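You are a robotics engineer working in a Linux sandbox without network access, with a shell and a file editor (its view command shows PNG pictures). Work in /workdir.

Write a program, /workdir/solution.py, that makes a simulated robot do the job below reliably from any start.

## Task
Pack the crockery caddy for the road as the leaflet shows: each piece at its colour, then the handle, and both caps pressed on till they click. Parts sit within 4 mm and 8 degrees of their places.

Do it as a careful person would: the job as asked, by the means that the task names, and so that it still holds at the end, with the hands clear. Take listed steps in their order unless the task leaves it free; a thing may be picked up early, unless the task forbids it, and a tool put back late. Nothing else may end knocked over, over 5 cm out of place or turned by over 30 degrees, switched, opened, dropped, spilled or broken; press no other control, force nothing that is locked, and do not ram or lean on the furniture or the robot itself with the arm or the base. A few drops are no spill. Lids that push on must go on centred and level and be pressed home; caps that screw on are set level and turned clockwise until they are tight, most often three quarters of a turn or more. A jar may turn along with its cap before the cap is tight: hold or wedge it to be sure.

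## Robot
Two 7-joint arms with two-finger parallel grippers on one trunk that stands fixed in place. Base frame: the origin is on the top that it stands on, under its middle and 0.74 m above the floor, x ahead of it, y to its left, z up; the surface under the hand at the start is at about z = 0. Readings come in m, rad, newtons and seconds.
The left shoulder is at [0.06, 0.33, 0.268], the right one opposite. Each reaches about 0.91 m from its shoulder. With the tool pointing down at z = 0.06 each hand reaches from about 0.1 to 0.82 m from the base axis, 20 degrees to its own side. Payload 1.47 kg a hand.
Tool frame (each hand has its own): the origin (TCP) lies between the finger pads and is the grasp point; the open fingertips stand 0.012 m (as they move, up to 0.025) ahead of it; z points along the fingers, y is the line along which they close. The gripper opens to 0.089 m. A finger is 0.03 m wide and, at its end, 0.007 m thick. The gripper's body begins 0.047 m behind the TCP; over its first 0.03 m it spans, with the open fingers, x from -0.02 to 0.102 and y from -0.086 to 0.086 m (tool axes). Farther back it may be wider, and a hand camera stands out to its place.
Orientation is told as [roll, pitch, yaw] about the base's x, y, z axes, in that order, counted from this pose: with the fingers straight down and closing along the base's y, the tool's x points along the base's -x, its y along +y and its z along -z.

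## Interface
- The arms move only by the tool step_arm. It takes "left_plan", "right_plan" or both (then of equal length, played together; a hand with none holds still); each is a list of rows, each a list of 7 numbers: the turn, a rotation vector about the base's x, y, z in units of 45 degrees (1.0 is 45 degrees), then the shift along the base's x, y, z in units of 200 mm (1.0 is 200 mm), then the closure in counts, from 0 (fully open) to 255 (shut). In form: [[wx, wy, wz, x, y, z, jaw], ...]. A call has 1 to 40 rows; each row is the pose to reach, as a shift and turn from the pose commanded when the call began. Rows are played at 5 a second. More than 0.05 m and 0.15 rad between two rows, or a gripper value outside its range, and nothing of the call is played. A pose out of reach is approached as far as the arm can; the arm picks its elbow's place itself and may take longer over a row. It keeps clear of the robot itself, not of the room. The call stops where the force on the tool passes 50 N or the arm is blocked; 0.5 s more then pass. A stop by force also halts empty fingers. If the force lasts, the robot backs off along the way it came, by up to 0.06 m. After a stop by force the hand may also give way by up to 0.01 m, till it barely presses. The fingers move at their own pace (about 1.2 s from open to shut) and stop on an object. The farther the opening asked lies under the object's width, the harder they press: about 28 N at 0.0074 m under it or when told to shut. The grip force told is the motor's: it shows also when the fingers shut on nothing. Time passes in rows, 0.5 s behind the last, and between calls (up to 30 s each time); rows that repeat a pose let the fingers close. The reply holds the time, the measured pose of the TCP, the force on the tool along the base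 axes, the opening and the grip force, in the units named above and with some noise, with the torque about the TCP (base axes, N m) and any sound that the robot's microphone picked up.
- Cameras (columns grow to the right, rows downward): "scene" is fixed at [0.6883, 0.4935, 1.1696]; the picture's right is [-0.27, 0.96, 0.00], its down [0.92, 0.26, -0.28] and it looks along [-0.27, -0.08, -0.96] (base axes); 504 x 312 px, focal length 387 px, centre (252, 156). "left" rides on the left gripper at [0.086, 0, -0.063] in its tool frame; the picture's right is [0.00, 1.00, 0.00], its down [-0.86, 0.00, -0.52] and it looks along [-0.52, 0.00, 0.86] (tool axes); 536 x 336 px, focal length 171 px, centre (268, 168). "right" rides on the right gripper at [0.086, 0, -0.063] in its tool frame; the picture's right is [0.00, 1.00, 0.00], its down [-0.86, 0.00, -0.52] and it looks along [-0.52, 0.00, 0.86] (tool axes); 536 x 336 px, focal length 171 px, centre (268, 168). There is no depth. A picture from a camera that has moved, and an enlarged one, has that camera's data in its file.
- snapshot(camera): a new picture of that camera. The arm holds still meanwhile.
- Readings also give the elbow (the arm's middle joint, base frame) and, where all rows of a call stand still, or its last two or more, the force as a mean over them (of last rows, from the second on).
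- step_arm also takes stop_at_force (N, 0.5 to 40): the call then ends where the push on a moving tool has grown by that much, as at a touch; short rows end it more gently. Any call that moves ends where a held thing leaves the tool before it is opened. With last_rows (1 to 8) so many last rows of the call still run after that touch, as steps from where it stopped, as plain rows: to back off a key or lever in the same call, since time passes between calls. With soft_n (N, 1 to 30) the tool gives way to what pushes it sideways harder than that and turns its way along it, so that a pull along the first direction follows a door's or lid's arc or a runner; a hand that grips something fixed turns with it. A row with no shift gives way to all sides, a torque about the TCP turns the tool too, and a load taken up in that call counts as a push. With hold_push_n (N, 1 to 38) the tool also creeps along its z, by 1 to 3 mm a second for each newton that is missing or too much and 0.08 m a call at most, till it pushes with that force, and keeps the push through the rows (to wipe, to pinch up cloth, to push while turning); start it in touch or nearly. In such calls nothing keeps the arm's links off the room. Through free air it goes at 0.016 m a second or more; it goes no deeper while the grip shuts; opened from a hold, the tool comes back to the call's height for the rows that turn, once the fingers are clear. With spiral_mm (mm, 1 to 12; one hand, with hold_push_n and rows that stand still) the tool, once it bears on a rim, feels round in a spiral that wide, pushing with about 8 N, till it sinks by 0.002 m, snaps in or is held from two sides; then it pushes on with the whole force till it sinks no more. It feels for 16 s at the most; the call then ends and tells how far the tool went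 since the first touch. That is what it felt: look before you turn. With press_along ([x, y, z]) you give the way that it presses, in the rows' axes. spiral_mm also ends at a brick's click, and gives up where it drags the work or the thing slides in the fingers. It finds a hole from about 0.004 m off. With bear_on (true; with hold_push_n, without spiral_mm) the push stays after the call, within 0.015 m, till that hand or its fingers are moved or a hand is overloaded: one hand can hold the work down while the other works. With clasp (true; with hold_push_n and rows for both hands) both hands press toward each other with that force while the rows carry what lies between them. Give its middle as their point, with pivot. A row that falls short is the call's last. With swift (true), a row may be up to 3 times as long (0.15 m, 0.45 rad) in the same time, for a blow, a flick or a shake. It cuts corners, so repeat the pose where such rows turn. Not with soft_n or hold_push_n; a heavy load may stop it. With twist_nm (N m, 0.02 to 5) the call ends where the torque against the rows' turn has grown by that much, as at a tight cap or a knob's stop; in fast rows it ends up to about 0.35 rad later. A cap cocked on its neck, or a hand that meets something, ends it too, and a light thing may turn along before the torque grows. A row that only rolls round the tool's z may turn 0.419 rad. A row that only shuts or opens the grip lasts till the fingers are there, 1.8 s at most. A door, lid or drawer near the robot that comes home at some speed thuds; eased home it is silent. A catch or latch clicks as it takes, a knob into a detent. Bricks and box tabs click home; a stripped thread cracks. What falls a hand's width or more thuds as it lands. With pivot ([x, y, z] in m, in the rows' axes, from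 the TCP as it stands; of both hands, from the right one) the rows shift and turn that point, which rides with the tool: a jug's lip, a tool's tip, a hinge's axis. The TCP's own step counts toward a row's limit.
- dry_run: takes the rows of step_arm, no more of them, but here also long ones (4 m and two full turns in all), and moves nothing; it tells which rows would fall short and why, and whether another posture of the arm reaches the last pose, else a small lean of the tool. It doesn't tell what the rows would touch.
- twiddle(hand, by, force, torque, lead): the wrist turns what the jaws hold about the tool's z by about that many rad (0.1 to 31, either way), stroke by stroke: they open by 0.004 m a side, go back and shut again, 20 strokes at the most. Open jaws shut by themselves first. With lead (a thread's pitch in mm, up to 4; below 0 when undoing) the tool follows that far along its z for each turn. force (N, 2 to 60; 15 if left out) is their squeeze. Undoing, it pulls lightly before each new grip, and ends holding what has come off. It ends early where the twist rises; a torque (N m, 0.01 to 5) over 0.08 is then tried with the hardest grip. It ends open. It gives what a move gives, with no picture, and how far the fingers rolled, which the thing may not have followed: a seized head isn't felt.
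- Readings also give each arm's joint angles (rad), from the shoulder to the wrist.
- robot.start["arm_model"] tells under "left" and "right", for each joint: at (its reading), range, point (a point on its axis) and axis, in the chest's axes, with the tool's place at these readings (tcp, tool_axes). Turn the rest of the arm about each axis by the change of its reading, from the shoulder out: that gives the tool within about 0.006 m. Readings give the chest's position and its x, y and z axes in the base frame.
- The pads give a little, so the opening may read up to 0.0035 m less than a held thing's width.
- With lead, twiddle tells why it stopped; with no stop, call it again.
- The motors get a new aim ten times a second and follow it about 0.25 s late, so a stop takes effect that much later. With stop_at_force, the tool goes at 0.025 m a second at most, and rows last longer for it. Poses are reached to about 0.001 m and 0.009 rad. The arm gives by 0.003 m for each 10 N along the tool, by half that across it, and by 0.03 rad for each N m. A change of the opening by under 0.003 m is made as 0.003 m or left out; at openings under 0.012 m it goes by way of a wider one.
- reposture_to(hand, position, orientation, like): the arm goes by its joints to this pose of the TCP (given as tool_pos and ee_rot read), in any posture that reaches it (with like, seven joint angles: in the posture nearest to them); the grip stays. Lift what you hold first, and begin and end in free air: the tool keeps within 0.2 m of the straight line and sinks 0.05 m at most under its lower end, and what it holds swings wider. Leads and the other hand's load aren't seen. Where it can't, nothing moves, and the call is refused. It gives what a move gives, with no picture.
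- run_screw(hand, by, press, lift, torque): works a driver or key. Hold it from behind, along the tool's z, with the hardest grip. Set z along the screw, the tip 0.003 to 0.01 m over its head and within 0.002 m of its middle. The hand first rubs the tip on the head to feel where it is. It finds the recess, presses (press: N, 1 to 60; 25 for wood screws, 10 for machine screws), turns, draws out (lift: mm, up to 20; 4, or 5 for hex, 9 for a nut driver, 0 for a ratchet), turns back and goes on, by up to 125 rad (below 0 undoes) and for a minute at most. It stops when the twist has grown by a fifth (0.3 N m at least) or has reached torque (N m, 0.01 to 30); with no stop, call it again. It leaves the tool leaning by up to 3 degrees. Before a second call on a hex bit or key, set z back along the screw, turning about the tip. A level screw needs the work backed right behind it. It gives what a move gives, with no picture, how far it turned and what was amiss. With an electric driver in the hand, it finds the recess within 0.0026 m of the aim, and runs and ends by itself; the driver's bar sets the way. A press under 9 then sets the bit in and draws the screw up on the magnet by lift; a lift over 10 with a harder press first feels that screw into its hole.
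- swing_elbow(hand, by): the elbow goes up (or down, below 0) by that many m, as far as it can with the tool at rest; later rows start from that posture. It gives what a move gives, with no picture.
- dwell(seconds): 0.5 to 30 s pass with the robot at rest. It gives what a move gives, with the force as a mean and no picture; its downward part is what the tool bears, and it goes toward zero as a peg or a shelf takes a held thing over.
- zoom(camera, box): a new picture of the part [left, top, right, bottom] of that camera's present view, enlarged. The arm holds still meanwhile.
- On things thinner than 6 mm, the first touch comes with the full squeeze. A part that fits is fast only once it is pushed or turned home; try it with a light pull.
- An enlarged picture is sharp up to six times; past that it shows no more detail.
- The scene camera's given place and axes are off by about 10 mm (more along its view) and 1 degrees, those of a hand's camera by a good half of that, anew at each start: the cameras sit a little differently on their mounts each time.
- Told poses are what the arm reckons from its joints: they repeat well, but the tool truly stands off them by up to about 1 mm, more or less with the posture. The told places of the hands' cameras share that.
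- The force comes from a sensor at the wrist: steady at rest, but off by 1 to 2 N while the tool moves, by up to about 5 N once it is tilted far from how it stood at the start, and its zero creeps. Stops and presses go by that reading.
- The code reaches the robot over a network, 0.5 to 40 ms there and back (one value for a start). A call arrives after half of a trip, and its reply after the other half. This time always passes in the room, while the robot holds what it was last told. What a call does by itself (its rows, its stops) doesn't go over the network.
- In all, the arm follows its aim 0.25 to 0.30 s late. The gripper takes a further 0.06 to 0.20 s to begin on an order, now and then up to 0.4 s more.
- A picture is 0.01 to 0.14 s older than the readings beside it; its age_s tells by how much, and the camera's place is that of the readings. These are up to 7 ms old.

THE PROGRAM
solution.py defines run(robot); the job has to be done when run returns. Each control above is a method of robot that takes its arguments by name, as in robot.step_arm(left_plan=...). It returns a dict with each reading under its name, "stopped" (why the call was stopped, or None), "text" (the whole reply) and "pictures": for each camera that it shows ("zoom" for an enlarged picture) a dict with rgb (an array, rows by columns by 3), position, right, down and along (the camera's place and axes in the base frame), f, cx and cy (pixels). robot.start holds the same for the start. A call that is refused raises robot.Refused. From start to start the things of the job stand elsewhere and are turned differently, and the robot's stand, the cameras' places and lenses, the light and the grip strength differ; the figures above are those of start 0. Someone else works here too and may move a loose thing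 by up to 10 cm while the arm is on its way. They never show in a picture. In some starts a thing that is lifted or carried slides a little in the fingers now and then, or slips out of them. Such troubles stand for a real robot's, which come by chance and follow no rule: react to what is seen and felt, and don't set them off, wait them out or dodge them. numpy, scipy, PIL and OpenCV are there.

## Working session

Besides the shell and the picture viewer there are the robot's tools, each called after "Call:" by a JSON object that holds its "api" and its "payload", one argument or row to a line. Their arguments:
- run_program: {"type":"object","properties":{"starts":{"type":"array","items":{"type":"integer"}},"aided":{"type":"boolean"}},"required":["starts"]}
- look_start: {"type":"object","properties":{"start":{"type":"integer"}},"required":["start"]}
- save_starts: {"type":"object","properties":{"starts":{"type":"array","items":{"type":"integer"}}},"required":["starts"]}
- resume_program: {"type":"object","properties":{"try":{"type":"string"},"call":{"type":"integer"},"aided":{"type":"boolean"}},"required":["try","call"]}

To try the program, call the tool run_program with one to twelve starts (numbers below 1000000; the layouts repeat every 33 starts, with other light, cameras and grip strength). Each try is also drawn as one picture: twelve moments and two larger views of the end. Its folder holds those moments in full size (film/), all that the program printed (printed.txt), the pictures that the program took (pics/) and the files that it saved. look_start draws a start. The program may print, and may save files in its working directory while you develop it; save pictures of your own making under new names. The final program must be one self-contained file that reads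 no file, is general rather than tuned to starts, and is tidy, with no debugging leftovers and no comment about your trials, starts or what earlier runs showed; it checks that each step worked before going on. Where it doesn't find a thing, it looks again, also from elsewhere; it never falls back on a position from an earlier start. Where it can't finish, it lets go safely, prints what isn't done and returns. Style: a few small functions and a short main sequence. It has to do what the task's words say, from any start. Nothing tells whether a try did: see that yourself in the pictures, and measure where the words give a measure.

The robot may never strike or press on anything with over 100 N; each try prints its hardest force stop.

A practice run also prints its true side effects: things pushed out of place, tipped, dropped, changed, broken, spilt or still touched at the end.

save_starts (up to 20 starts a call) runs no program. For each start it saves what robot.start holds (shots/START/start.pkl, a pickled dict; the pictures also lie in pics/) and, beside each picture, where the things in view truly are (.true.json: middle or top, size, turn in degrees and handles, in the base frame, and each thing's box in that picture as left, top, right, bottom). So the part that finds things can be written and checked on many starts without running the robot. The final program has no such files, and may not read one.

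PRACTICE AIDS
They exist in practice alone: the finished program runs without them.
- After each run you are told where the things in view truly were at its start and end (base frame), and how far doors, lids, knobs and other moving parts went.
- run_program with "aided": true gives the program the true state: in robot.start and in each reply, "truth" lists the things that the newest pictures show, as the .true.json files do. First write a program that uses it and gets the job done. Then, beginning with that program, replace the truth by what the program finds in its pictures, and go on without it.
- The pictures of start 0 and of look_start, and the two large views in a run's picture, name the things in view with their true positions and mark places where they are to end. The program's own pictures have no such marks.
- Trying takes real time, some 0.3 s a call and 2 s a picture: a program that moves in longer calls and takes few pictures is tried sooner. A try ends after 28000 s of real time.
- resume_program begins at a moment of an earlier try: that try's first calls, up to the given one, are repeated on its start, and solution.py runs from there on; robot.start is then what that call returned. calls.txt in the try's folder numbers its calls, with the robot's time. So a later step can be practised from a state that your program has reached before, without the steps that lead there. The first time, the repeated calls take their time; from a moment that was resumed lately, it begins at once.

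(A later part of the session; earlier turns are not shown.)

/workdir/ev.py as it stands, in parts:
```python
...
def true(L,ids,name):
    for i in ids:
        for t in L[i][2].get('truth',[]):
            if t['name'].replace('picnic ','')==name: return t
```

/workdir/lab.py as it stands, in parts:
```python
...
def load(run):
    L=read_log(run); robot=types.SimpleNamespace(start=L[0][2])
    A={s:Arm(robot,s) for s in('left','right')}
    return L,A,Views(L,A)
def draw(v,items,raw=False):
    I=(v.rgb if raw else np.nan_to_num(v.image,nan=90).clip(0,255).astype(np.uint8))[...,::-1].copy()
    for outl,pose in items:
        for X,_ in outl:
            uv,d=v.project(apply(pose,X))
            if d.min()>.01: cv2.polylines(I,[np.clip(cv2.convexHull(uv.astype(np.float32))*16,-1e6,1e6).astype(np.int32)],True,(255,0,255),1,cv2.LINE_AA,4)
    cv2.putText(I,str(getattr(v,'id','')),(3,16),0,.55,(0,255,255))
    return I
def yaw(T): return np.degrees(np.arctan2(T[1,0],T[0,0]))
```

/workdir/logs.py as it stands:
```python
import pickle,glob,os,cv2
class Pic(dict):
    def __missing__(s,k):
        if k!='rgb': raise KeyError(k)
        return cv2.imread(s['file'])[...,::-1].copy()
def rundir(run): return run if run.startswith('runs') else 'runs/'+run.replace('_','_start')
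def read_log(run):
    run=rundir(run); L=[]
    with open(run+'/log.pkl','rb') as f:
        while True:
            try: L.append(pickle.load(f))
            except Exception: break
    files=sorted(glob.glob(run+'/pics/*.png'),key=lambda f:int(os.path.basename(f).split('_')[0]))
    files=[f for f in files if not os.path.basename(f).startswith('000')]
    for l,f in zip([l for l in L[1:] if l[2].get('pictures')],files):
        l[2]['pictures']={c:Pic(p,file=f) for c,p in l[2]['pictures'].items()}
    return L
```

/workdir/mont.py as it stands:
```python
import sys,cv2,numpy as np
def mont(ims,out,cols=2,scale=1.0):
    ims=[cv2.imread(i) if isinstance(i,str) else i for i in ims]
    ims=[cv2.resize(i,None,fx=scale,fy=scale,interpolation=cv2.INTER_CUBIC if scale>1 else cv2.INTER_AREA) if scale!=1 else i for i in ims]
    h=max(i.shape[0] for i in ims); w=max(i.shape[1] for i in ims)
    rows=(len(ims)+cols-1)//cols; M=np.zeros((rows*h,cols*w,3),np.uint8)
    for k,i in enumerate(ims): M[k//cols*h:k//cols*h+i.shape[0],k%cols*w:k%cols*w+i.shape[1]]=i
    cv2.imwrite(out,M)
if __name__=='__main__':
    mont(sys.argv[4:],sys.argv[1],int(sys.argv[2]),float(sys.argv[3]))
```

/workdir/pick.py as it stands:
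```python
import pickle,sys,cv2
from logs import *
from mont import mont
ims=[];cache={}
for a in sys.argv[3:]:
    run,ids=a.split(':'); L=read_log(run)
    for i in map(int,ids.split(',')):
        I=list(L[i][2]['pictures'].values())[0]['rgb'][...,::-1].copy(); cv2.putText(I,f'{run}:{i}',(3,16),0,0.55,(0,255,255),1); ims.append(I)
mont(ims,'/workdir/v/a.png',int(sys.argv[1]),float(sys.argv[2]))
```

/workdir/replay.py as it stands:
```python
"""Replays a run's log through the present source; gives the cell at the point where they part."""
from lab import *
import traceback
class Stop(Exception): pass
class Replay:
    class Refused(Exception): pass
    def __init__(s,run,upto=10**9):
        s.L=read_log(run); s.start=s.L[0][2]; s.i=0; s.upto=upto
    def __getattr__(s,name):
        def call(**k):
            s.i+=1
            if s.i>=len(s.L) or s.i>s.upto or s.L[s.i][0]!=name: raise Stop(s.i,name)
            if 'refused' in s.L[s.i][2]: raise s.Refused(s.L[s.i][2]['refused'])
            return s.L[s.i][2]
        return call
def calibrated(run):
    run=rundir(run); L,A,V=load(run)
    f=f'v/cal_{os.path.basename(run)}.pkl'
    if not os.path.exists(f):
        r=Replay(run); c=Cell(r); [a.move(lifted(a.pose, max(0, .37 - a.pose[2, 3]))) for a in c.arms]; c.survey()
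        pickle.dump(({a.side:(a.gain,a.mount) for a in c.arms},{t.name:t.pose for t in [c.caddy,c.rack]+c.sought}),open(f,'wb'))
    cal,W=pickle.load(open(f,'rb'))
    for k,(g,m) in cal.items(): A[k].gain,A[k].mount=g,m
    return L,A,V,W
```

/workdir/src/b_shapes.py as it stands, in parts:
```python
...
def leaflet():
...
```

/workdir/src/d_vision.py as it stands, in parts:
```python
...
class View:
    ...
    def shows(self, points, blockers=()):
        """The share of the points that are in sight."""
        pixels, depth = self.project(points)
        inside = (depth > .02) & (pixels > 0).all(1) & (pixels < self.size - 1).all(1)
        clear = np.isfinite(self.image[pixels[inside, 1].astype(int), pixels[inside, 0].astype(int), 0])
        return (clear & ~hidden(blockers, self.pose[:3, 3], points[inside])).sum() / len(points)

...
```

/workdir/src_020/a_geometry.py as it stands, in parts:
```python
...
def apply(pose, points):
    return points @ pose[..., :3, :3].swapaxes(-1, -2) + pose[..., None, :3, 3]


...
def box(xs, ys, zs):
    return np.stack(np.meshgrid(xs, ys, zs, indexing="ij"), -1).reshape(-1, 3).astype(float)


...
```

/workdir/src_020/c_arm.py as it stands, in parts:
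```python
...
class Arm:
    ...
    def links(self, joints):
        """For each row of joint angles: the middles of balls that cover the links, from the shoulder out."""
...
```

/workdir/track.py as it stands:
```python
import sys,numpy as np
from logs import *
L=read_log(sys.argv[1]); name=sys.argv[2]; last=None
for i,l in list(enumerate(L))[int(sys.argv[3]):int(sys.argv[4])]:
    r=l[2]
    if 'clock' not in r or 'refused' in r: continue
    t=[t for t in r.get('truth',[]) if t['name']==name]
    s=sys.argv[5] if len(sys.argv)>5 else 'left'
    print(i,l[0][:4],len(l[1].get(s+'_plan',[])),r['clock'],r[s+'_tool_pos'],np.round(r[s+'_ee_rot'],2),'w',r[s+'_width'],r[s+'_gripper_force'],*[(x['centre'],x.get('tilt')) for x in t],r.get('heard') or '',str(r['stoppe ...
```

```bash
cd /workdir; export OMP_NUM_THREADS=1; sed -n '/^2401/,/^2590/p' runs/021_start71/notes.txt | cut -c1-170 | grep -v "there\b.*\[" | head -70; python track.py 021_71 "crockery caddy" 2534 2585 right | cut -c1-220; python - <<'E'
from logs import *
L=read_log('021_71'); print([t['name'] for t in L[0][2]['truth']])
E
```

```text
2401 GIVEN UP yellow spoon
2401 ASIDE green spoon [0.340 0.040] 2.089
2401 green spoon 8.711 left tilt 31.558
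2416   width 12.200 11.400 [-1.2 -0.8 0.9]
2418   bias [-0.6 0.4 -2.2] [-0.185 -0.142 0.001] 0.653
2418   low [77, 85, 64, 46, 42, 85]
2431   hold [0.0 0.3 -6.2] 0.000 [0.511 0.475] [0.573 0.578] 
2431   hold [18.9 -0.2 1.7] 15.118 [0.511 0.475] [0.647 0.690] TAKEN
2431 TROUBLE green spoon there is no room to set it down
2431   low [35, 53, 46, 84, 83, 87]
2442   hold [-0.398 -0.368 -0.883] 0.000 [0.489 0.459] [0.639 0.622] TAKEN
2442   hold [0.1 -1.4 3.2] 2.289 [0.639 0.622] [0.642 0.644] 
2445   down [0.407 0.203 -0.109] [-1.8 -0.2 1.2]
2534   fallen blue spoon 0.272 0.492 [-0.323 0.946 -0.000 0.398 0.405 0.006]
2534   fallen blue spoon 0.492 0.499 [0.337 -0.933 0.124 0.373 0.480 0.013]
2534   search blue spoon [0.398 0.405 0.006] 0.492
2534 ASIDE green spoon [0.340 0.040] 2.089
2534 green spoon 8.664 left tilt 31.558
2549   width 12.200 11.400 [-1.5 -1.1 1.1]
2551   bias [0.6 -2.7 -2.0] [-0.465 -0.201 0.001] 0.330
2551   low [47, 84, 65, 41, 42, 85]
2564   hold [0.0 -0.5 -1.2] 0.000 [0.258 0.264] [0.372 0.331] 
2564   hold [-3.6 -0.5 -1.9] 3.245 [0.258 0.264] [0.373 0.339] 
2567   down [0.5 -0.2 52.1] [-2.2 -1.4 1.1]
2568   ease [0.7 -0.3 52.1] [0.0 0.1 3.1]
2569   ease [0.7 -0.3 52.1] [-0.1 0.3 2.9]
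2570   ease [0.7 -0.2 52.1] [0.0 -0.1 5.2]
2571   ease [0.7 -0.2 52.0] [-0.1 0.0 5.4]
2572   ease [0.7 -0.2 52.0] [0.1 0.3 5.4]
2573   ease [0.6 -0.2 52.0] [0.0 -0.1 5.3]
2574   ease [0.6 -0.2 52.0] [0.1 0.1 5.3]
2575   ease [0.6 -0.2 52.0] [-0.2 0.0 5.5]
2576   ease [0.6 -0.2 52.0] [0.0 0.0 5.3]
2577   ease [0.6 -0.1 52.0] [-0.2 0.1 5.2]
2578 TROUBLE green spoon something is in the way of setting it down
2578   low [36, 34, 37, 63, 85, 86]
2586   doubt caddy 0.070 0.108 [99.0 124.1 -0.0]
2586   doubt spoon stand 0.146 0.799 [14.2 104.4 -0.0]
2586   doubt red cup 0.035 0.185 [-11.1 92.6 -25.7]
2586   doubt yellow cup 0.042 0.235 [3.5 44.8 -25.7]
2586   doubt red spoon 0.106 0 None
2586   doubt yellow spoon 0.000 0.255 [-141.8 -45.2 -7.0]
2586   doubt right cap 0.066 0.173 [-1.7 35.4 -0.0]
2586   low [86, 86]
2590   doubt caddy 0.063 0.100 [97.9 122.7 -0.0]
2535 repo 0 2877.9 [0.4002, -0.4599, 0.3496] [ 0.  -0.7  1.7] w 0.0889 0.1  
2536 repo 0 2879.6 [0.4002, -0.4599, 0.3497] [ 0.  -0.7  1.7] w 0.0889 0.0  
2537 repo 0 2881.3 [0.4002, -0.4599, 0.3496] [ 0.  -0.7  1.7] w 0.0889 0.1  
2538 repo 0 2883.0 [0.4002, -0.4599, 0.3497] [ 0.  -0.7  1.7] w 0.0889 0.1  
2539 repo 0 2884.7 [0.4002, -0.4599, 0.3496] [ 0.  -0.7  1.7] w 0.0889 0.0  
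2544 step 0 2892.9 [0.4002, -0.46, 0.3497] [ 0.  -0.7  1.7] w 0.0889 0.0  
2547 step 0 2894.0 [0.4002, -0.46, 0.3497] [ 0.  -0.7  1.7] w 0.0889 0.0  
2548 step 0 2896.4 [0.4002, -0.4599, 0.3496] [ 0.  -0.7  1.7] w 0.0889 0.0  
2549 step 0 2898.2 [0.4002, -0.46, 0.3497] [ 0.  -0.7  1.7] w 0.0889 0.1  
2552 step 0 2900.9 [0.4002, -0.4599, 0.3497] [ 0.  -0.7  1.7] w 0.0889 0.2  
2553 step 0 2901.8 [0.4002, -0.46, 0.3497] [ 0.  -0.7  1.7] w 0.0889 0.0  
2554 repo 0 2903.6 [0.4002, -0.4601, 0.3496] [ 0.  -0.7  1.7] w 0.0889 0.1  
2555 repo 0 2905.2 [0.4001, -0.4602, 0.3497] [ 0.  -0.7  1.7] w 0.0889 0.0  
2556 repo 0 2906.8 [0.4, -0.4603, 0.3497] [-0.  -0.7  1.7] w 0.0889 0.0  
2557 repo 0 2907.9 [0.3999, -0.4603, 0.3497] [-0.  -0.7  1.7] w 0.0889 0.2  
2558 repo 0 2909.2 [0.4, -0.4602, 0.3497] [ 0.  -0.7  1.7] w 0.0889 0.1  
2562 step 0 2911.0 [0.4002, -0.46, 0.3497] [ 0.  -0.7  1.7] w 0.0889 0.1  
2565 step 0 2912.2 [0.4002, -0.46, 0.3497] [ 0.  -0.7  1.7] w 0.0889 0.0  
2566 step 0 2913.4 [0.4002, -0.46, 0.3497] [ 0.  -0.7  1.7] w 0.0889 0.1  
2567 step 0 2915.4 [0.4002, -0.46, 0.3497] [ 0.  -0.7  1.7] w 0.0889 0.0  stopped in row 8 (left hand): the force on the tool changed 
2568 step 0 2916.6 [0.4002, -0.46, 0.3497] [ 0.  -0.7  1.7] w 0.0889 0.1  
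2569 step 0 2917.8 [0.4002, -0.46, 0.3497] [ 0.  -0.7  1.7] w 0.0889 0.0  
2570 step 0 2918.9 [0.4002, -0.46, 0.3497] [ 0.  -0.7  1.7] w 0.0889 0.0  
2571 step 0 2920.1 [0.4002, -0.46, 0.3497] [ 0.  -0.7  1.7] w 0.0889 0.0  
2572 step 0 2921.2 [0.4002, -0.46, 0.3497] [ 0.  -0.7  1.7] w 0.0889 0.0  
2573 step 0 2922.4 [0.4002, -0.46, 0.3497] [ 0.  -0.7  1.7] w 0.0889 0.0  
2574 step 0 2923.6 [0.4002, -0.46, 0.3497] [ 0.  -0.7  1.7] w 0.0889 0.1  
2575 step 0 2924.8 [0.4002, -0.46, 0.3497] [ 0.  -0.7  1.7] w 0.0889 0.1  
2576 step 0 2925.9 [0.4002, -0.46, 0.3497] [ 0.  -0.7  1.7] w 0.0889 0.1  
2577 step 0 2927.1 [0.4002, -0.46, 0.3497] [ 0.  -0.7  1.7] w 0.0889 0.1  
2578 step 0 2928.2 [0.4002, -0.46, 0.3497] [ 0.  -0.7  1.7] w 0.0889 0.1  
2579 repo 0 2930.8 [0.4005, -0.4597, 0.3496] [ 0.  -0.7  1.7] w 0.0889 0.0  
2580 repo 0 2931.9 [0.4004, -0.4598, 0.3495] [ 0.  -0.7  1.7] w 0.0889 0.0  
2581 repo 0 2933.5 [0.4004, -0.4596, 0.3494] [ 0.  -0.7  1.7] w 0.0889 0.1 thud, thud 
2582 repo 0 2935.2 [0.4003, -0.4597, 0.3495] [ 0.  -0.7  1.7] w 0.0889 0.0  
2583 repo 0 2936.6 [0.4004, -0.4596, 0.3494] [ 0.  -0.7  1.7] w 0.0889 0.0  
['red picnic plate', 'red picnic cup', 'red egg cup', 'red picnic spoon', 'yellow picnic plate', 'yellow picnic cup', 'yellow egg cup', 'yellow picnic spoon', 'green picnic plate', 'green picnic cup', 'green egg cup', 'green picnic spoon', 'blue picnic plate', 'blue picnic cup', 'blue egg cup', 'blue picnic spoon']
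```

```bash
cd /workdir; export OMP_NUM_THREADS=1; python track.py 021_71 "green picnic spoon" 2549 2592 left | cut -c1-200; python pick.py 3 0.9 021_71:2550,2559,2563,2584
```

```text
2549 step 3 2898.2 [0.2973, 0.5793, 0.0304] [0.   0.55 1.98] w 0.0122 27.9 ([0.318, 0.534, 0.006], 90)  
2552 step 4 2900.9 [0.2973, 0.5789, 0.0605] [0.   0.55 1.98] w 0.0122 27.8 ([0.318, 0.533, 0.036], 90)  
2553 step 2 2901.8 [0.2974, 0.5796, 0.0776] [0.   0.55 1.98] w 0.0122 27.1 ([0.318, 0.534, 0.053], 90)  
2554 repo 0 2903.6 [0.3604, 0.4802, 0.1346] [0.18 0.25 2.25] w 0.0122 27.5 ([0.38, 0.444, 0.097], 107)  
2555 repo 0 2905.2 [0.4197, 0.3996, 0.1275] [ 0.25 -0.01  2.41] w 0.0122 28.0 ([0.434, 0.372, 0.082], 121)  
2556 repo 0 2906.8 [0.4807, 0.2391, 0.116] [ 0.27 -0.43  2.64] w 0.0122 28.0 ([0.482, 0.225, 0.062], 145)  
2557 repo 0 2907.9 [0.4605, 0.1399, 0.1191] [ 0.23 -0.67  2.79] w 0.0122 27.6 ([0.455, 0.131, 0.066], 155)  
2558 repo 0 2909.2 [0.3644, 0.0396, 0.1565] [-0.01 -1.02 -3.13] w 0.0122 28.8 ([0.343, 0.04, 0.107], 176)  
2562 step 2 2911.0 [0.364, 0.0394, 0.1326] [-0.01 -1.02 -3.13] w 0.0122 28.2 ([0.343, 0.039, 0.083], 176)  
2565 step 2 2912.2 [0.3648, 0.04, 0.133] [-0.01 -1.02 -3.13] w 0.0122 27.7 ([0.344, 0.04, 0.083], 176)  
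2566 step 3 2913.4 [0.3647, 0.0399, 0.133] [-0.01 -1.02 -3.13] w 0.0122 27.9 ([0.344, 0.04, 0.083], 176)  
2567 step 34 2915.4 [0.3649, 0.0395, 0.1225] [-0.01 -1.02 -3.13] w 0.0122 27.6 ([0.344, 0.04, 0.073], 176)  stopped in row 8 (left hand): the force on the tool changed 
2568 step 3 2916.6 [0.3651, 0.0394, 0.1225] [-0.01 -1.03 -3.13] w 0.0122 27.6 ([0.344, 0.04, 0.073], 176)  
2569 step 3 2917.8 [0.3651, 0.0394, 0.1225] [-0.01 -1.03 -3.13] w 0.0122 27.8 ([0.344, 0.04, 0.073], 176)  
2570 step 3 2918.9 [0.3651, 0.0395, 0.1225] [-0.01 -1.03 -3.14] w 0.0122 28.2 ([0.344, 0.04, 0.073], 176)  
2571 step 3 2920.1 [0.3651, 0.0395, 0.1224] [-0.01 -1.03 -3.14] w 0.0122 27.9 ([0.344, 0.04, 0.073], 176)  
2572 step 3 2921.2 [0.3651, 0.0395, 0.1224] [-0.01 -1.03 -3.14] w 0.0122 27.7 ([0.344, 0.04, 0.073], 176)  
2573 step 3 2922.4 [0.365, 0.0395, 0.1224] [-0.01 -1.03 -3.14] w 0.0122 28.1 ([0.344, 0.04, 0.073], 176)  
2574 step 3 2923.6 [0.365, 0.0395, 0.1224] [-0.01 -1.03 -3.14] w 0.0122 27.7 ([0.344, 0.04, 0.073], 176)  
2575 step 3 2924.8 [0.365, 0.0395, 0.1224] [-0.01 -1.03 -3.14] w 0.0122 27.9 ([0.344, 0.04, 0.073], 176)  
2576 step 3 2925.9 [0.365, 0.0395, 0.1224] [-0.01 -1.03 -3.14] w 0.0122 28.0 ([0.344, 0.04, 0.073], 176)  
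2577 step 3 2927.1 [0.365, 0.0396, 0.1224] [-0.01 -1.03 -3.14] w 0.0122 27.9 ([0.344, 0.04, 0.073], 176)  
2578 step 3 2928.2 [0.365, 0.0396, 0.1224] [-0.01 -1.02 -3.13] w 0.0122 28.0 ([0.344, 0.04, 0.073], 176)  
2579 repo 0 2930.8 [0.4803, 0.1366, 0.1134] [ 0.29 -0.67  2.7 ] w 0.0133 27.8 ([0.429, 0.135, 0.066], 144)  
2580 repo 0 2931.9 [0.4807, 0.2389, 0.1146] [ 0.31 -0.46  2.57] w 0.0125 27.2 ([0.428, 0.246, 0.067], 140)  
2581 repo 0 2933.5 [0.4435, 0.3983, 0.1346] [ 0.27 -0.06  2.36] w 0.0137 27.4 ([0.405, 0.405, 0.074], 152) thud, thud 
2582 repo 0 2935.2 [0.3399, 0.5002, 0.1318] [0.15 0.3  2.16] w 0.0122 28.6 ([0.353, 0.466, 0.087], 119)  
2583 repo 0 2936.6 [0.2972, 0.5797, 0.1164] [0.   0.55 1.98] w 0.0122 28.3 ([0.316, 0.538, 0.081], 105)  
2587 repo 0 2940.2 [0.2975, 0.5792, 0.1164] [0.   0.54 1.98] w 0.0122 27.6 ([0.316, 0.538, 0.081], 105)  
2591 step 2 2942.8 [0.2967, 0.5788, 0.0926] [0.   0.55 1.98] w 0.0122 27.9 ([0.315, 0.536, 0.064], 96)  
```

View /workdir/v/a.png

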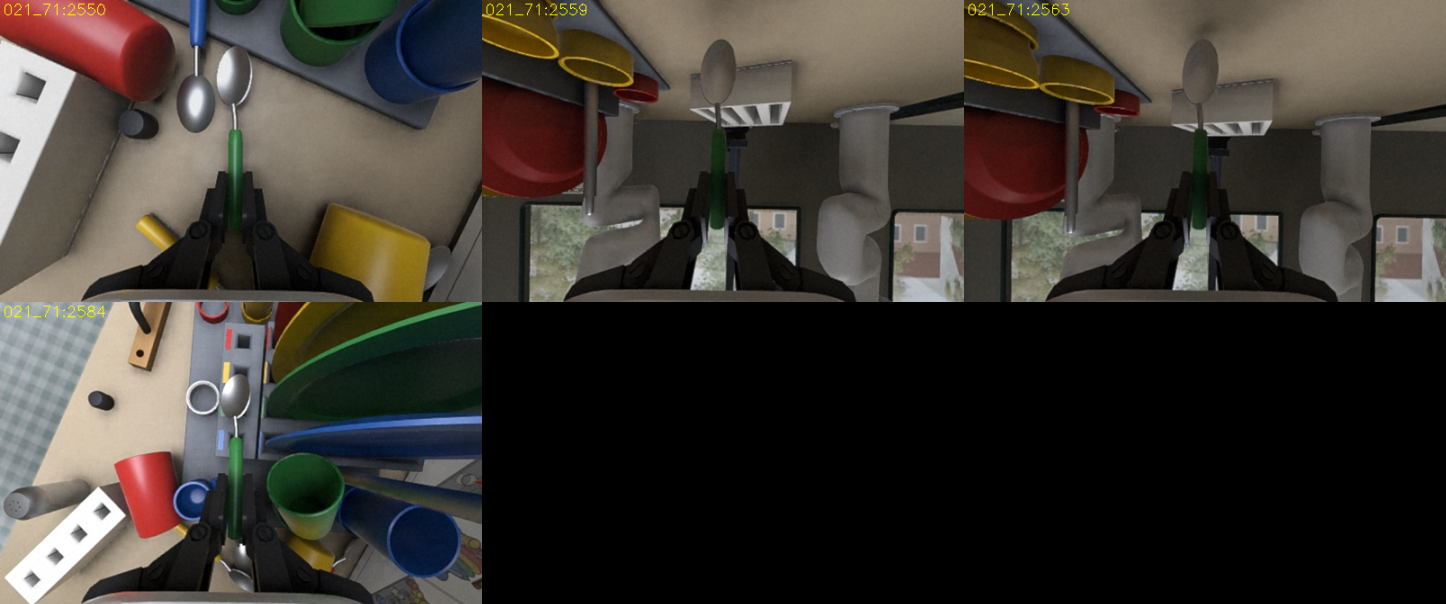

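```bash
cd /workdir; export OMP_NUM_THREADS=1; cat t16.py; for r in 013 015 016 017 018 019 020 021; do python t16.py $r 2>/dev/null | cut -c1-200; done
```

```text
import sys,glob,numpy as np
from logs import *
for d in sorted(sum([glob.glob(f'runs/{a}_start*') for a in sys.argv[1:]],[])):
    if not glob.glob(d+'/log.pkl'): continue
    L=read_log(d)
    for i,l in enumerate(L):
        r=l[2]
        if 'left the' in str(r.get('stopped')):
            s='left' if 'left_plan' in l[1] else 'right' if 'right_plan' in l[1] else l[1]['hand']
            j=i-1
            while not (L[j][0]=='step_arm' and L[j][2][s+'_gripper_force']>10 and L[j-1][2].get(s+'_gripper_force',99)<10): j-=1
            k=i-1
            while 'clock' not in L[k][2] or s+'_tool_pos' not in L[k][2]: k-=1
            print(d[5:].replace('start',''),i,l[0][:4],'w%.3f'%L[j][2][s+'_width'],'t %.1f-%.1f'%(L[k][2]['clock']-L[j][2]['clock'],r['clock']-L[j][2]['clock']),'h %.0f>%.0f'%tuple(1000*(x[2][s+'_tool_pos'][2]-L[j][2][s+'_tool_pos'][2]) for x in (L[k],l)),'xy %.0f'%(1000*np.linalg.norm(np.subtract(r[s+'_tool_pos'],L[j][2][s+'_tool_pos'])[:2])),r['stopped'][:22],r.get('heard'))
013_15 284 step w0.059 t 5.8-9.4 h 230>155 xy 339 stopped in row 2 (left thud
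013_15 325 step w0.059 t 1.7-3.4 h 30>230 xy 0 stopped in row 6 (left thud
013_16 337 step w0.059 t 1.6-3.2 h 30>200 xy 0 stopped in row 5 (left thud
013_3 186 step w0.003 t 0.0-1.5 h 0>30 xy 1 stopped in row 5 (left None
017_19 191 step w0.003 t 1.7-3.0 h 31>199 xy 0 stopped in row 5 (left None
017_19 373 step w0.003 t 0.0-1.8 h 0>30 xy 0 stopped in row 5 (left None
017_6 186 step w0.003 t 0.0-1.6 h 0>30 xy 0 stopped in row 5 (left None
017_6 697 step w0.034 t 1.7-3.0 h 30>179 xy 1 stopped in row 4 (left None
017_6 799 step w0.034 t 1.7-3.1 h 30>190 xy 0 stopped in row 5 (left None
018_15 163 repo w0.003 t 3.4-5.5 h 226>219 xy 158 stopped (left hand): t thud
018_16 162 step w0.003 t 1.6-2.8 h 31>149 xy 1 stopped in row 4 (left None
018_16 346 repo w0.058 t 3.6-5.2 h 230>260 xy 230 stopped (left hand): t thud, thud
018_19 160 step w0.003 t 0.0-1.6 h 0>30 xy 0 stopped in row 5 (left None
018_19 397 step w0.059 t 9.0-15.7 h 230>77 xy 422 stopped in row 4 (left None
019_42 331 step w0.059 t 1.7-3.4 h 30>230 xy 0 stopped in row 6 (left thud
019_42 918 step w0.012 t 0.0-2.1 h 0>31 xy 0 stopped in row 5 (left None
019_45 574 repo w0.008 t 3.4-5.4 h 229>238 xy 286 stopped (left hand): t thud, thud
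019_46 277 repo w0.059 t 3.3-4.9 h 230>223 xy 58 stopped (left hand): t thud
019_50 130 step w0.003 t 0.0-1.6 h 0>30 xy 0 stopped in row 5 (left None
019_50 348 repo w0.058 t 6.4-8.0 h 233>233 xy 464 stopped (left hand): t thud
020_45 160 step w0.003 t 0.0-1.4 h 0>30 xy 1 stopped in row 5 (left None
021_68 159 step w0.003 t 0.0-1.6 h 0>30 xy 1 stopped in row 5 (left None
021_68 2186 repo w0.032 t 227.6-258.4 h 207>207 xy 466 stopped (left hand): t thud, thud
021_68 2409 step w0.034 t 3.6-4.7 h 30>35 xy 1 stopped in row 2 (left None
```

```bash
cd /workdir; export OMP_NUM_THREADS=1; sed -n '/^ 788/,/^1040/p' runs/021_start73/notes.txt | cut -c1-170 | grep -E "red cup|blue cup" | head -40; python track.py 021_73 "blue picnic cup" 928 940 left | cut -c1-260;  python track.py 021_73 "red picnic cup" 825 840 left | cut -c1-260; python - <<'E'
from logs import *
L=read_log('021_73'); print(L[935][2].get('truth'))
for i in (838,937): print(L[i][2]['text'][:600])
E
python pick.py 3 0.9 021_73:830,835,836,930,934,935
```

```text
 788   there red cup [-0.459 0.472 -0.000] 0.508
 788   there blue cup [-0.223 0.452 -0.000] 0.421
 788 ASIDE red cup [0.263 0.800] 4.360
 788 red cup 7.828 left tilt 2.919
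 800   there red cup [-0.5 -1.4 -0.0] 0.735
 824 red cup 4.344 left tilt 48.076
 836   doubt red cup 0.141 0.203 [-51.7 17.8 -25.7]
 836   there red cup [-1.9 8.3 -0.0] 0.619
 838 TROUBLE red cup the fingers met something
 924   there red cup [0.181 0.437 -0.000] 0.557
 924   there blue cup [-1.2 0.0 0.0] 0.484
 924 GIVEN UP red cup
 924 ASIDE blue cup [0.322 0.680] 5.988
 924 blue cup 5.363 left tilt -2.918
 935   there blue cup [2.1 0.4 -0.0] 0.574
 937 TROUBLE blue cup the fingers met something
1024   there red cup [0.583 0.007 -0.001] 0.517
1024   there blue cup [-0.913 -0.371 -0.001] 0.423
1024 ASIDE blue cup [0.322 0.680] 5.990
1024 blue cup 5.359 left tilt -2.918
1034   there blue cup [0.707 0.171 -0.001] 0.593
1036 TROUBLE blue cup the fingers met something
1122   there red cup [-0.437 -0.012 -0.000] 0.535
1122   there blue cup [-1.9 -0.3 -0.0] 0.478
1122 GIVEN UP blue cup
1122 ASIDE blue cup [0.322 0.680] 5.991
1122 blue cup 5.352 left tilt -2.918
1133   there blue cup [1.9 0.1 -0.0] 0.584
1222   there red cup [0.633 0.014 -0.001] 0.514
1222   there blue cup [-0.606 0.019 -0.001] 0.425
1222 ASIDE blue cup [0.322 0.680] 5.985
1222 blue cup 5.360 left tilt -2.918
1232   there blue cup [0.541 -0.077 -0.001] 0.588
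1320   there red cup [-0.536 -0.006 -0.000] 0.554
1320   there blue cup [-0.275 -0.236 -0.000] 0.483
1459   there red cup [0.502 -0.247 -0.001] 0.553
1459   there blue cup [-0.025 0.178 -0.001] 0.414
1562   there red cup [-0.197 0.238 -0.001] 0.580
1562   there blue cup [-1.7 0.7 -0.0] 0.496
1717   there red cup [0.221 0.075 -0.001] 0.511
928 repo 0 1137.6 [0.0939, 0.5482, 0.2612] [-0.   -0.05 -1.78] w 0.08 0.0 ([0.103, 0.582, 0.028], 87)  
933 step 6 1145.7 [0.0938, 0.5489, 0.0796] [ 0.   -0.05 -1.78] w 0.08 0.0 ([0.103, 0.582, 0.028], 87)  
936 step 2 1146.8 [0.0935, 0.5492, 0.0729] [-0.   -0.05 -1.81] w 0.08 0.1 ([0.103, 0.582, 0.028], 87)  
937 step 2 1148.5 [0.0938, 0.5489, 0.0542] [-0.   -0.05 -1.81] w 0.0803 0.0 ([0.103, 0.582, 0.028], 87)  stopped in row 1 (left hand): the force on the tool changed 
938 step 3 1149.7 [0.0939, 0.5489, 0.0547] [ 0.   -0.05 -1.81] w 0.08 0.1 ([0.103, 0.582, 0.028], 87)  
939 step 5 1151.2 [0.0933, 0.5489, 0.0843] [ 0.   -0.05 -1.81] w 0.08 0.0 ([0.103, 0.582, 0.028], 87)  
825 repo 0 1022.2 [0.1792, 0.7889, 0.2389] [ 0.   -0.13 -0.64] w 0.0672 0.0 ([0.219, 0.807, 0.027], 87)  
826 repo 0 1023.8 [0.1823, 0.7824, 0.235] [ 0.24 -0.2  -1.29] w 0.0672 0.0 ([0.219, 0.807, 0.027], 87)  
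827 repo 0 1025.4 [0.1855, 0.7818, 0.2372] [ 0.48  0.03 -1.89] w 0.0672 0.2 ([0.219, 0.807, 0.027], 87)  
828 repo 0 1027.0 [0.1871, 0.7883, 0.2462] [ 0.49  0.47 -2.4 ] w 0.0672 0.1 ([0.219, 0.807, 0.027], 87)  
829 repo 0 1028.7 [0.1835, 0.7999, 0.2601] [-0.    0.83  3.14] w 0.0672 0.2 ([0.219, 0.807, 0.027], 87)  
834 step 5 1036.8 [0.1845, 0.8006, 0.0807] [-0.    0.84  3.14] w 0.08 0.0 ([0.219, 0.807, 0.027], 87)  
837 step 2 1038.0 [0.1818, 0.8065, 0.0722] [ 0.01  0.84 -3.11] w 0.08 0.1 ([0.219, 0.807, 0.027], 87)  
838 step 2 1040.3 [0.1832, 0.8069, 0.0358] [ 0.    0.83 -3.12] w 0.08 0.0 ([0.219, 0.807, 0.027], 87)  stopped in row 2 (left hand): the arm was blocked; the comma
839 step 3 1041.5 [0.1835, 0.8072, 0.0363] [ 0.    0.83 -3.12] w 0.08 0.1 ([0.219, 0.807, 0.027], 87)  
[{'name': 'red picnic plate', 'centre': [0.267, 0.195, 0.092], 'size': [0.17, 0.17, 0.014], 'yaw': -174.0, 'tilt': 91, 'foot_top_z': [-0.003, 0.188]}, {'name': 'red picnic cup', 'centre': [0.219, 0.807, 0.027], 'size': [0.06, 0.058, 0.085], 'yaw': -77.0, 'tilt': 87, 'foot_top_z': [-0.01, 0.065]}, {'name': 'red egg cup', 'centre': [0.461, -0.124, 0.019], 'size': [0.042, 0.042, 0.038], 'yaw': 112.0, 'tilt': 0, 'foot_top_z': [0.0, 0.038]}, {'name': 'red picnic spoon', 'centre': [0.498, 0.72, 0.073], 'size': [0.012, 0.032, 0.146], 'yaw': 52.0, 'tilt': 0, 'foot_top_z': [0.0, 0.146]}, {'name': 'yellow picnic plate', 'centre': [0.267, 0.23, 0.092], 'size': [0.17, 0.17, 0.014], 'yaw': 179.0, 'tilt': 90, 'foot_top_z': [-0.003, 0.188]}, {'name': 'yellow picnic cup', 'centre': [0.293, 0.124, 0.051], 'size': [0.06, 0.058, 0.085], 'yaw': -75.0, 'tilt': 0, 'foot_top_z': [0.008, 0.093]}, {'name': 'yellow egg cup', 'centre': [0.269, -0.206, 0.019], 'size': [0.042, 0.042, 0.038], 'yaw': 62.0, 'tilt': 0, 'foot_top_z':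 [0.0, 0.038]}, {'name': 'yellow picnic spoon', 'centre': [0.196, 0.63, 0.006], 'size': [0.012, 0.032, 0.146], 'yaw': -166.0, 'tilt': 90, 'foot_top_z': [-0.002, 0.014]}, {'name': 'green picnic plate', 'centre': [0.267, 0.266, 0.092], 'size': [0.17, 0.17, 0.014], 'yaw': 179.0, 'tilt': 90, 'foot_top_z': [-0.003, 0.188]}, {'name': 'green picnic cup', 'centre': [0.218, 0.506, 0.028], 'size': [0.06, 0.058, 0.085], 'yaw': 55.0, 'tilt': 87, 'foot_top_z': [-0.016, 0.072]}, {'name': 'green egg cup', 'centre': [0.498, -0.048, 0.019], 'size': [0.042, 0.042, 0.038], 'yaw': 67.0, 'tilt': 0, 'foot_top_z': [0.0, 0.038]}, {'name': 'green picnic spoon', 'centre': [0.309, 0.751, 0.073], 'size': [0.012, 0.032, 0.146], 'yaw': 156.0, 'tilt': 0, 'foot_top_z': [0.0, 0.146]}, {'name': 'blue picnic plate', 'centre': [0.267, 0.302, 0.092], 'size': [0.17, 0.17, 0.014], 'yaw': 179.0, 'tilt': 90, 'foot_top_z': [-0.003, 0.188]}, {'name': 'blue picnic cup', 'centre': [0.103, 0.582, 0.028], 'size': [0.06, 0.058, 0.085], 'yaw': 165.0, 'tilt': 87, 'foot_top_z': [-0.015, 0.07]}, {'name': 'blue egg cup', 'centre': [0.385, -0.254, 0.019], 'size': [0.042, 0.042, 0.038], 'yaw': -23.0, 'tilt': 0, 'foot_top_z': [0.0, 0.038]}, {'name': 'blue picnic spoon', 'centre': [0.359, 0.75, 0.073], 'size': [0.012, 0.032, 0.146], 'yaw': -50.0, 'tilt': 0, 'foot_top_z': [0.0, 0.146]}]
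clock: 1040.3
left_tool_pos: [0.1832, 0.8069, 0.0358]
left_ee_rot: [0.002, 0.834, -3.115]
left_ft_force: [0.5, -1.4, -0.5]
left_wrist_torque: [0.13, -0.01, 0.17]
left_width: 0.08
left_gripper_force: 0.0
left_joint angles: [-1.438, 0.504, -0.192, 2.105, 1.194, 1.035, -2.501]
left_elbow: [0.0749, 0.5171, 0.5]
right_tool_pos: [0.4001, -0.4603, 0.35]
right_ee_rot: [-0.002, -0.697, 1.704]
right_ft_force: [1.8, -2.4, -1.7]
right_wrist_torque: [0.44, 0.23, 0.18]
right_width: 0.0888
right_gripper_force: 0.0
right_joint angles: [-0.445, -0.033, -0.246, 1.792, 0.471, 1.892, 0.782]
right_elbow: [0.0921, 
clock: 1148.5
left_tool_pos: [0.0938, 0.5489, 0.0542]
left_ee_rot: [-0.004, -0.051, -1.808]
left_ft_force: [1.1, -0.4, 2.1]
left_wrist_torque: [0.07, -0.03, -0.02]
left_width: 0.0803
left_gripper_force: 0.0
left_joint angles: [-1.845, -0.548, 0.585, 3.046, 0.471, 0.675, -0.391]
left_elbow: [0.1191, 0.2267, 0.5409]
right_tool_pos: [0.3999, -0.4593, 0.3501]
right_ee_rot: [-0.004, -0.698, 1.704]
right_ft_force: [2.0, -2.1, -1.5]
right_wrist_torque: [0.37, 0.27, 0.21]
right_width: 0.0888
right_gripper_force: 0.0
right_joint angles: [-0.627, -0.033, -0.07, 1.794, 0.476, 1.894, 0.778]
right_elbow: [
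```

View /workdir/v/a.png

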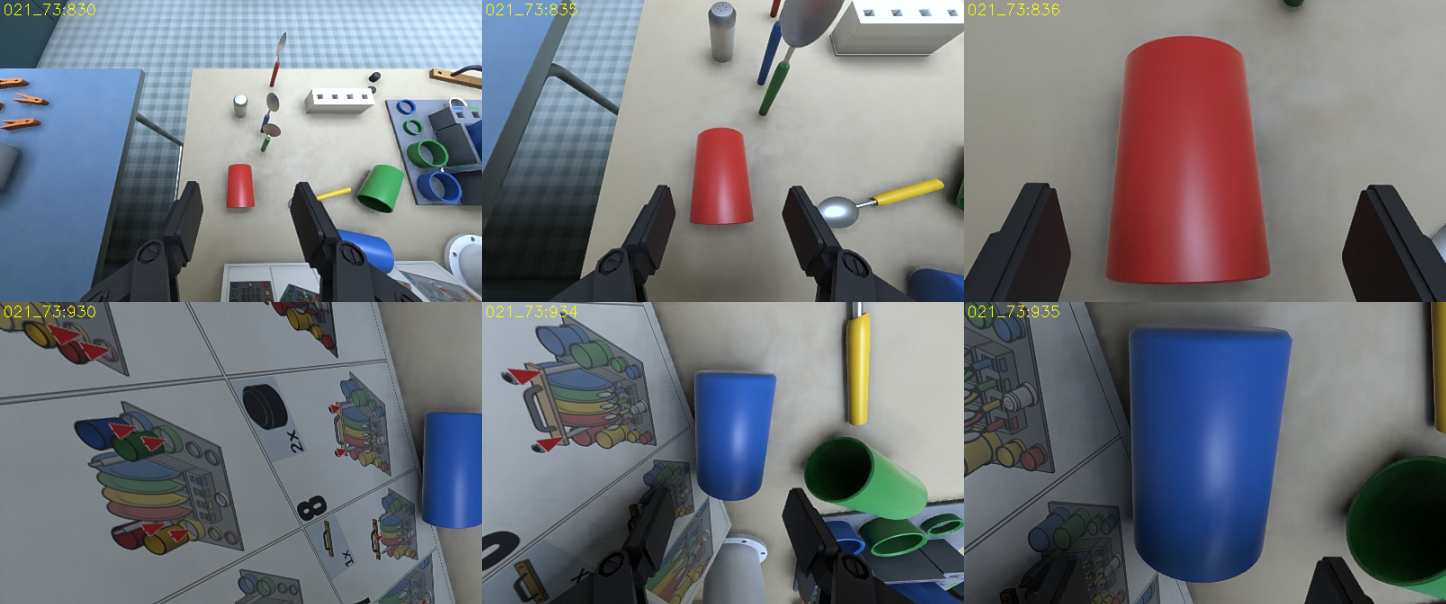

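```bash
cd /workdir; export OMP_NUM_THREADS=1; cat > t20.py <<'E'
from replay import *
L,A,V,W=calibrated('021_73')
print(W['leaflet'], yaw(W['leaflet']))
ims=[]
ids=[i for i,l in enumerate(L[:90]) if l[0]=='snapshot']
lf=leaflet()
for i in ids+[930,934,830]:
    v=V[i]
    if v.shows(apply(W['leaflet'],box([0],np.linspace(-.2,.2,5),np.linspace(0,.3,5))))>.3 or i>100: ims.append(draw(v,[(lf.outlines,W['leaflet'])],raw=True))
mont(ims,'v/a.png',3,.9)
print(L[838][2]['text'][600:])
a=A['left']; print(a.links(np.array([L[838][2]['left_joint angles']]))[0])
E
python t20.py 2>&1 | tail -32; grep -n leaflet runs/021_start73/notes.txt | head -5
```

```text
  there red plate [ 0.0071  0.1688 -0.131 ] 0.6215
  there yellow plate [ 0.5864  0.256  -0.1686] 0.6393
  there green plate [-0.0313 -0.0328 -0.223 ] 0.5016
  there blue plate [ 0.3832  0.0423 -0.1532] 0.6806
[[-1.      0.0005  0.      0.5587]
 [-0.0005 -1.     -0.      0.6353]
 [ 0.     -0.      1.     -0.    ]
 [ 0.      0.      0.      1.    ]] -179.97045776683635
-0.3591, 0.5631]
left joints allow a turn about the tool's z of: [0.524, -5.585]
the left wrist leant on something, up to 18 N
chest position: [0.0001, 0.0001, 0.2681]
chest axes: [[1.0, 0.0, 0.0], [0.0, 1.0, 0.0], [0.0, 0.0, 1.0]]
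stops so far: 1
stopped in row 2 (left hand): the arm was blocked; the commanded pose is now the measured one
[[0.1245 0.3215 0.2681]
 [0.1208 0.3691 0.3528]
 [0.0667 0.3792 0.3579]
 [0.0723 0.4213 0.4349]
 [0.0788 0.4704 0.5247]
 [0.0749 0.5164 0.4998]
 [0.0202 0.5145 0.5049]
 [0.0249 0.5787 0.4726]
 [0.0645 0.6442 0.4371]
 [0.0536 0.7012 0.3421]
 [0.0428 0.7581 0.2471]
 [0.0096 0.8028 0.1938]
 [0.0726 0.8043 0.1368]
 [0.1244 0.8055 0.0897]]
35: 319   there leaflet [0.2 1.8 -0.0] 0.440
64: 420   there leaflet [-0.190 0.328 -0.000] 0.475
97: 540   there leaflet [0.142 0.781 -0.000] 0.436
128: 646   there leaflet [0.003 -0.848 -0.000] 0.490
168: 788   there leaflet [-0.124 0.815 -0.000] 0.434
```

View /workdir/v/a.png

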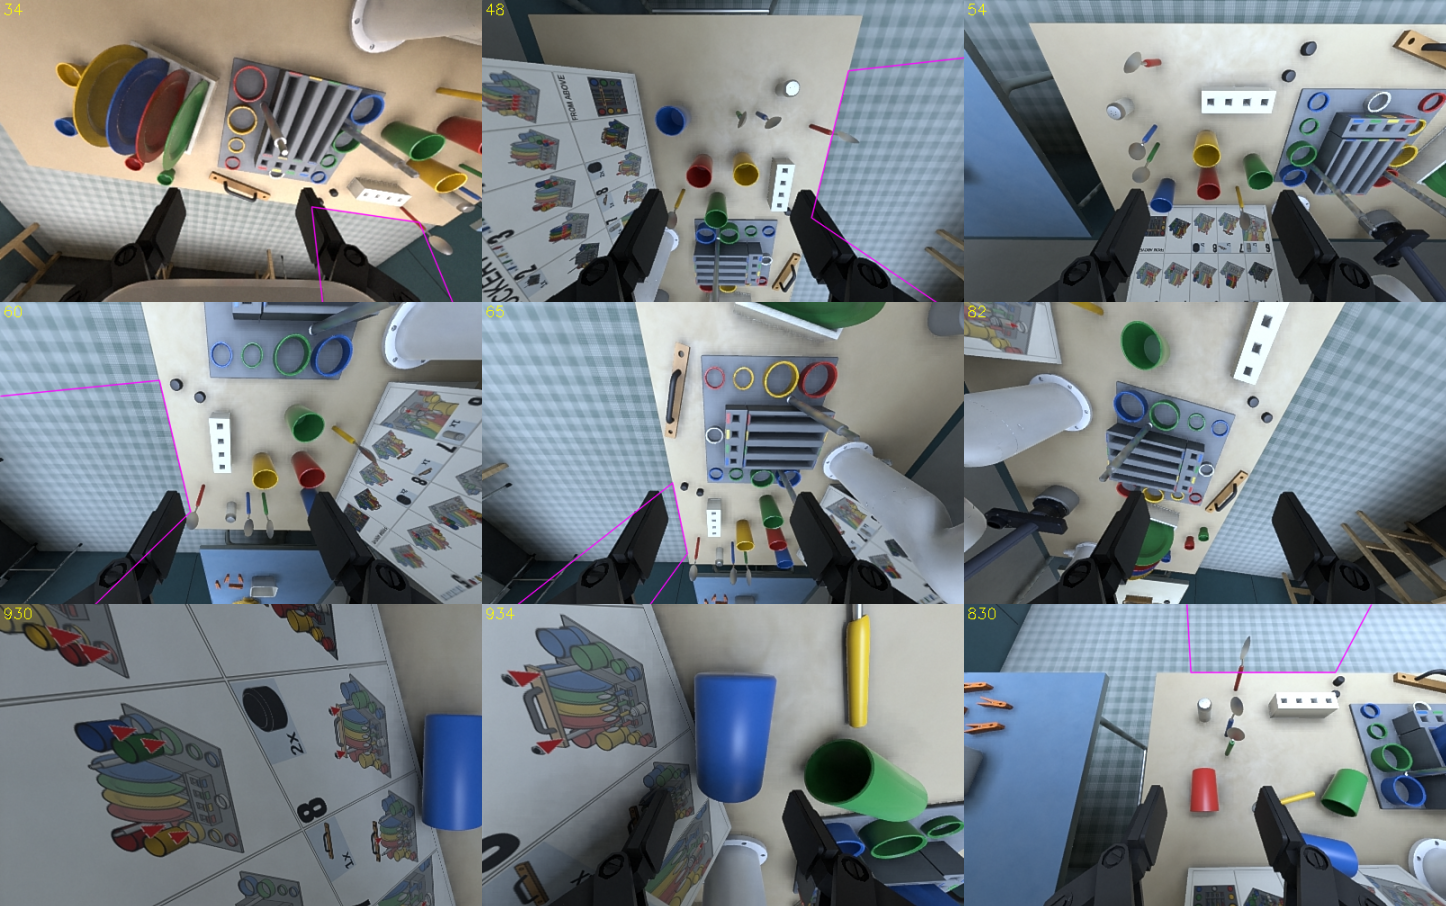

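```bash
cd /workdir; export OMP_NUM_THREADS=1; ls runs | tr '\n' ' '; ls v/cal_*.pkl | wc -l; ls shots; python - <<'E'
import json,glob
for s in sorted(map(int,[d.split('/')[1] for d in glob.glob('shots/*')])):
    T={}
    for c in ('scene','left','right'):
        for t in json.load(open(f'/workdir/shots/{s}/pics/000_{c}.true.json'))['things']: T[t['name']]=t
    if s==0: print(list(T))
    print(s,[(n,t['centre'],t['yaw']) for n,t in T.items() if 'leaf' in n or 'sheet' in n or 'card' in n])
E
```

```text
002_start2 003_start2 004_start16 005_start2 006_start0 006_start1 006_start11 006_start3 006_start4 006_start5 006_start7 006_start9 007_start1 008_start1 009_start1 010_start10 010_start11 010_start2 010_start3 010_start4 010_start5 010_start6 010_start7 010_start8 010_start9 011_start0 011_start1 011_start10 011_start11 011_start2 011_start3 011_start4 011_start5 011_start6 011_start7 011_start8 011_start9 012_start0 012_start11 012_start12 012_start13 012_start3 012_start4 012_start5 012_start9 013_start11 013_start14 013_start15 013_start16 013_start17 013_start3 013_start4 013_start9 014_start15 015_start15 016_start16 017_start1 017_start15 017_start16 017_start18 017_start19 017_start2 017_start3 017_start6 018_start10 018_start15 018_start16 018_start19 018_start5 018_start6 018_start7 018_start8 019_start33 019_start37 019_start42 019_start44 019_start45 019_start46 019_start47 019_start50 020_start16 020_start45 020_start46 020_start50 021_start67 021_start68 021_start69 021_start71 021_start73 021_start76 40
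0
1
10
11
12
13
14
15
16
17
18
19
2
3
4
5
6
7
8
9
['red picnic plate', 'red picnic cup', 'red egg cup', 'red picnic spoon', 'yellow picnic plate', 'yellow picnic cup', 'yellow egg cup', 'yellow picnic spoon', 'green picnic plate', 'green picnic cup', 'green egg cup', 'green picnic spoon', 'blue picnic plate', 'blue picnic cup', 'blue egg cup', 'blue picnic spoon']
0 []
1 []
2 []
3 []
4 []
5 []
6 []
7 []
8 []
9 []
10 []
11 []
12 []
13 []
14 []
15 []
16 []
17 []
18 []
19 []
```

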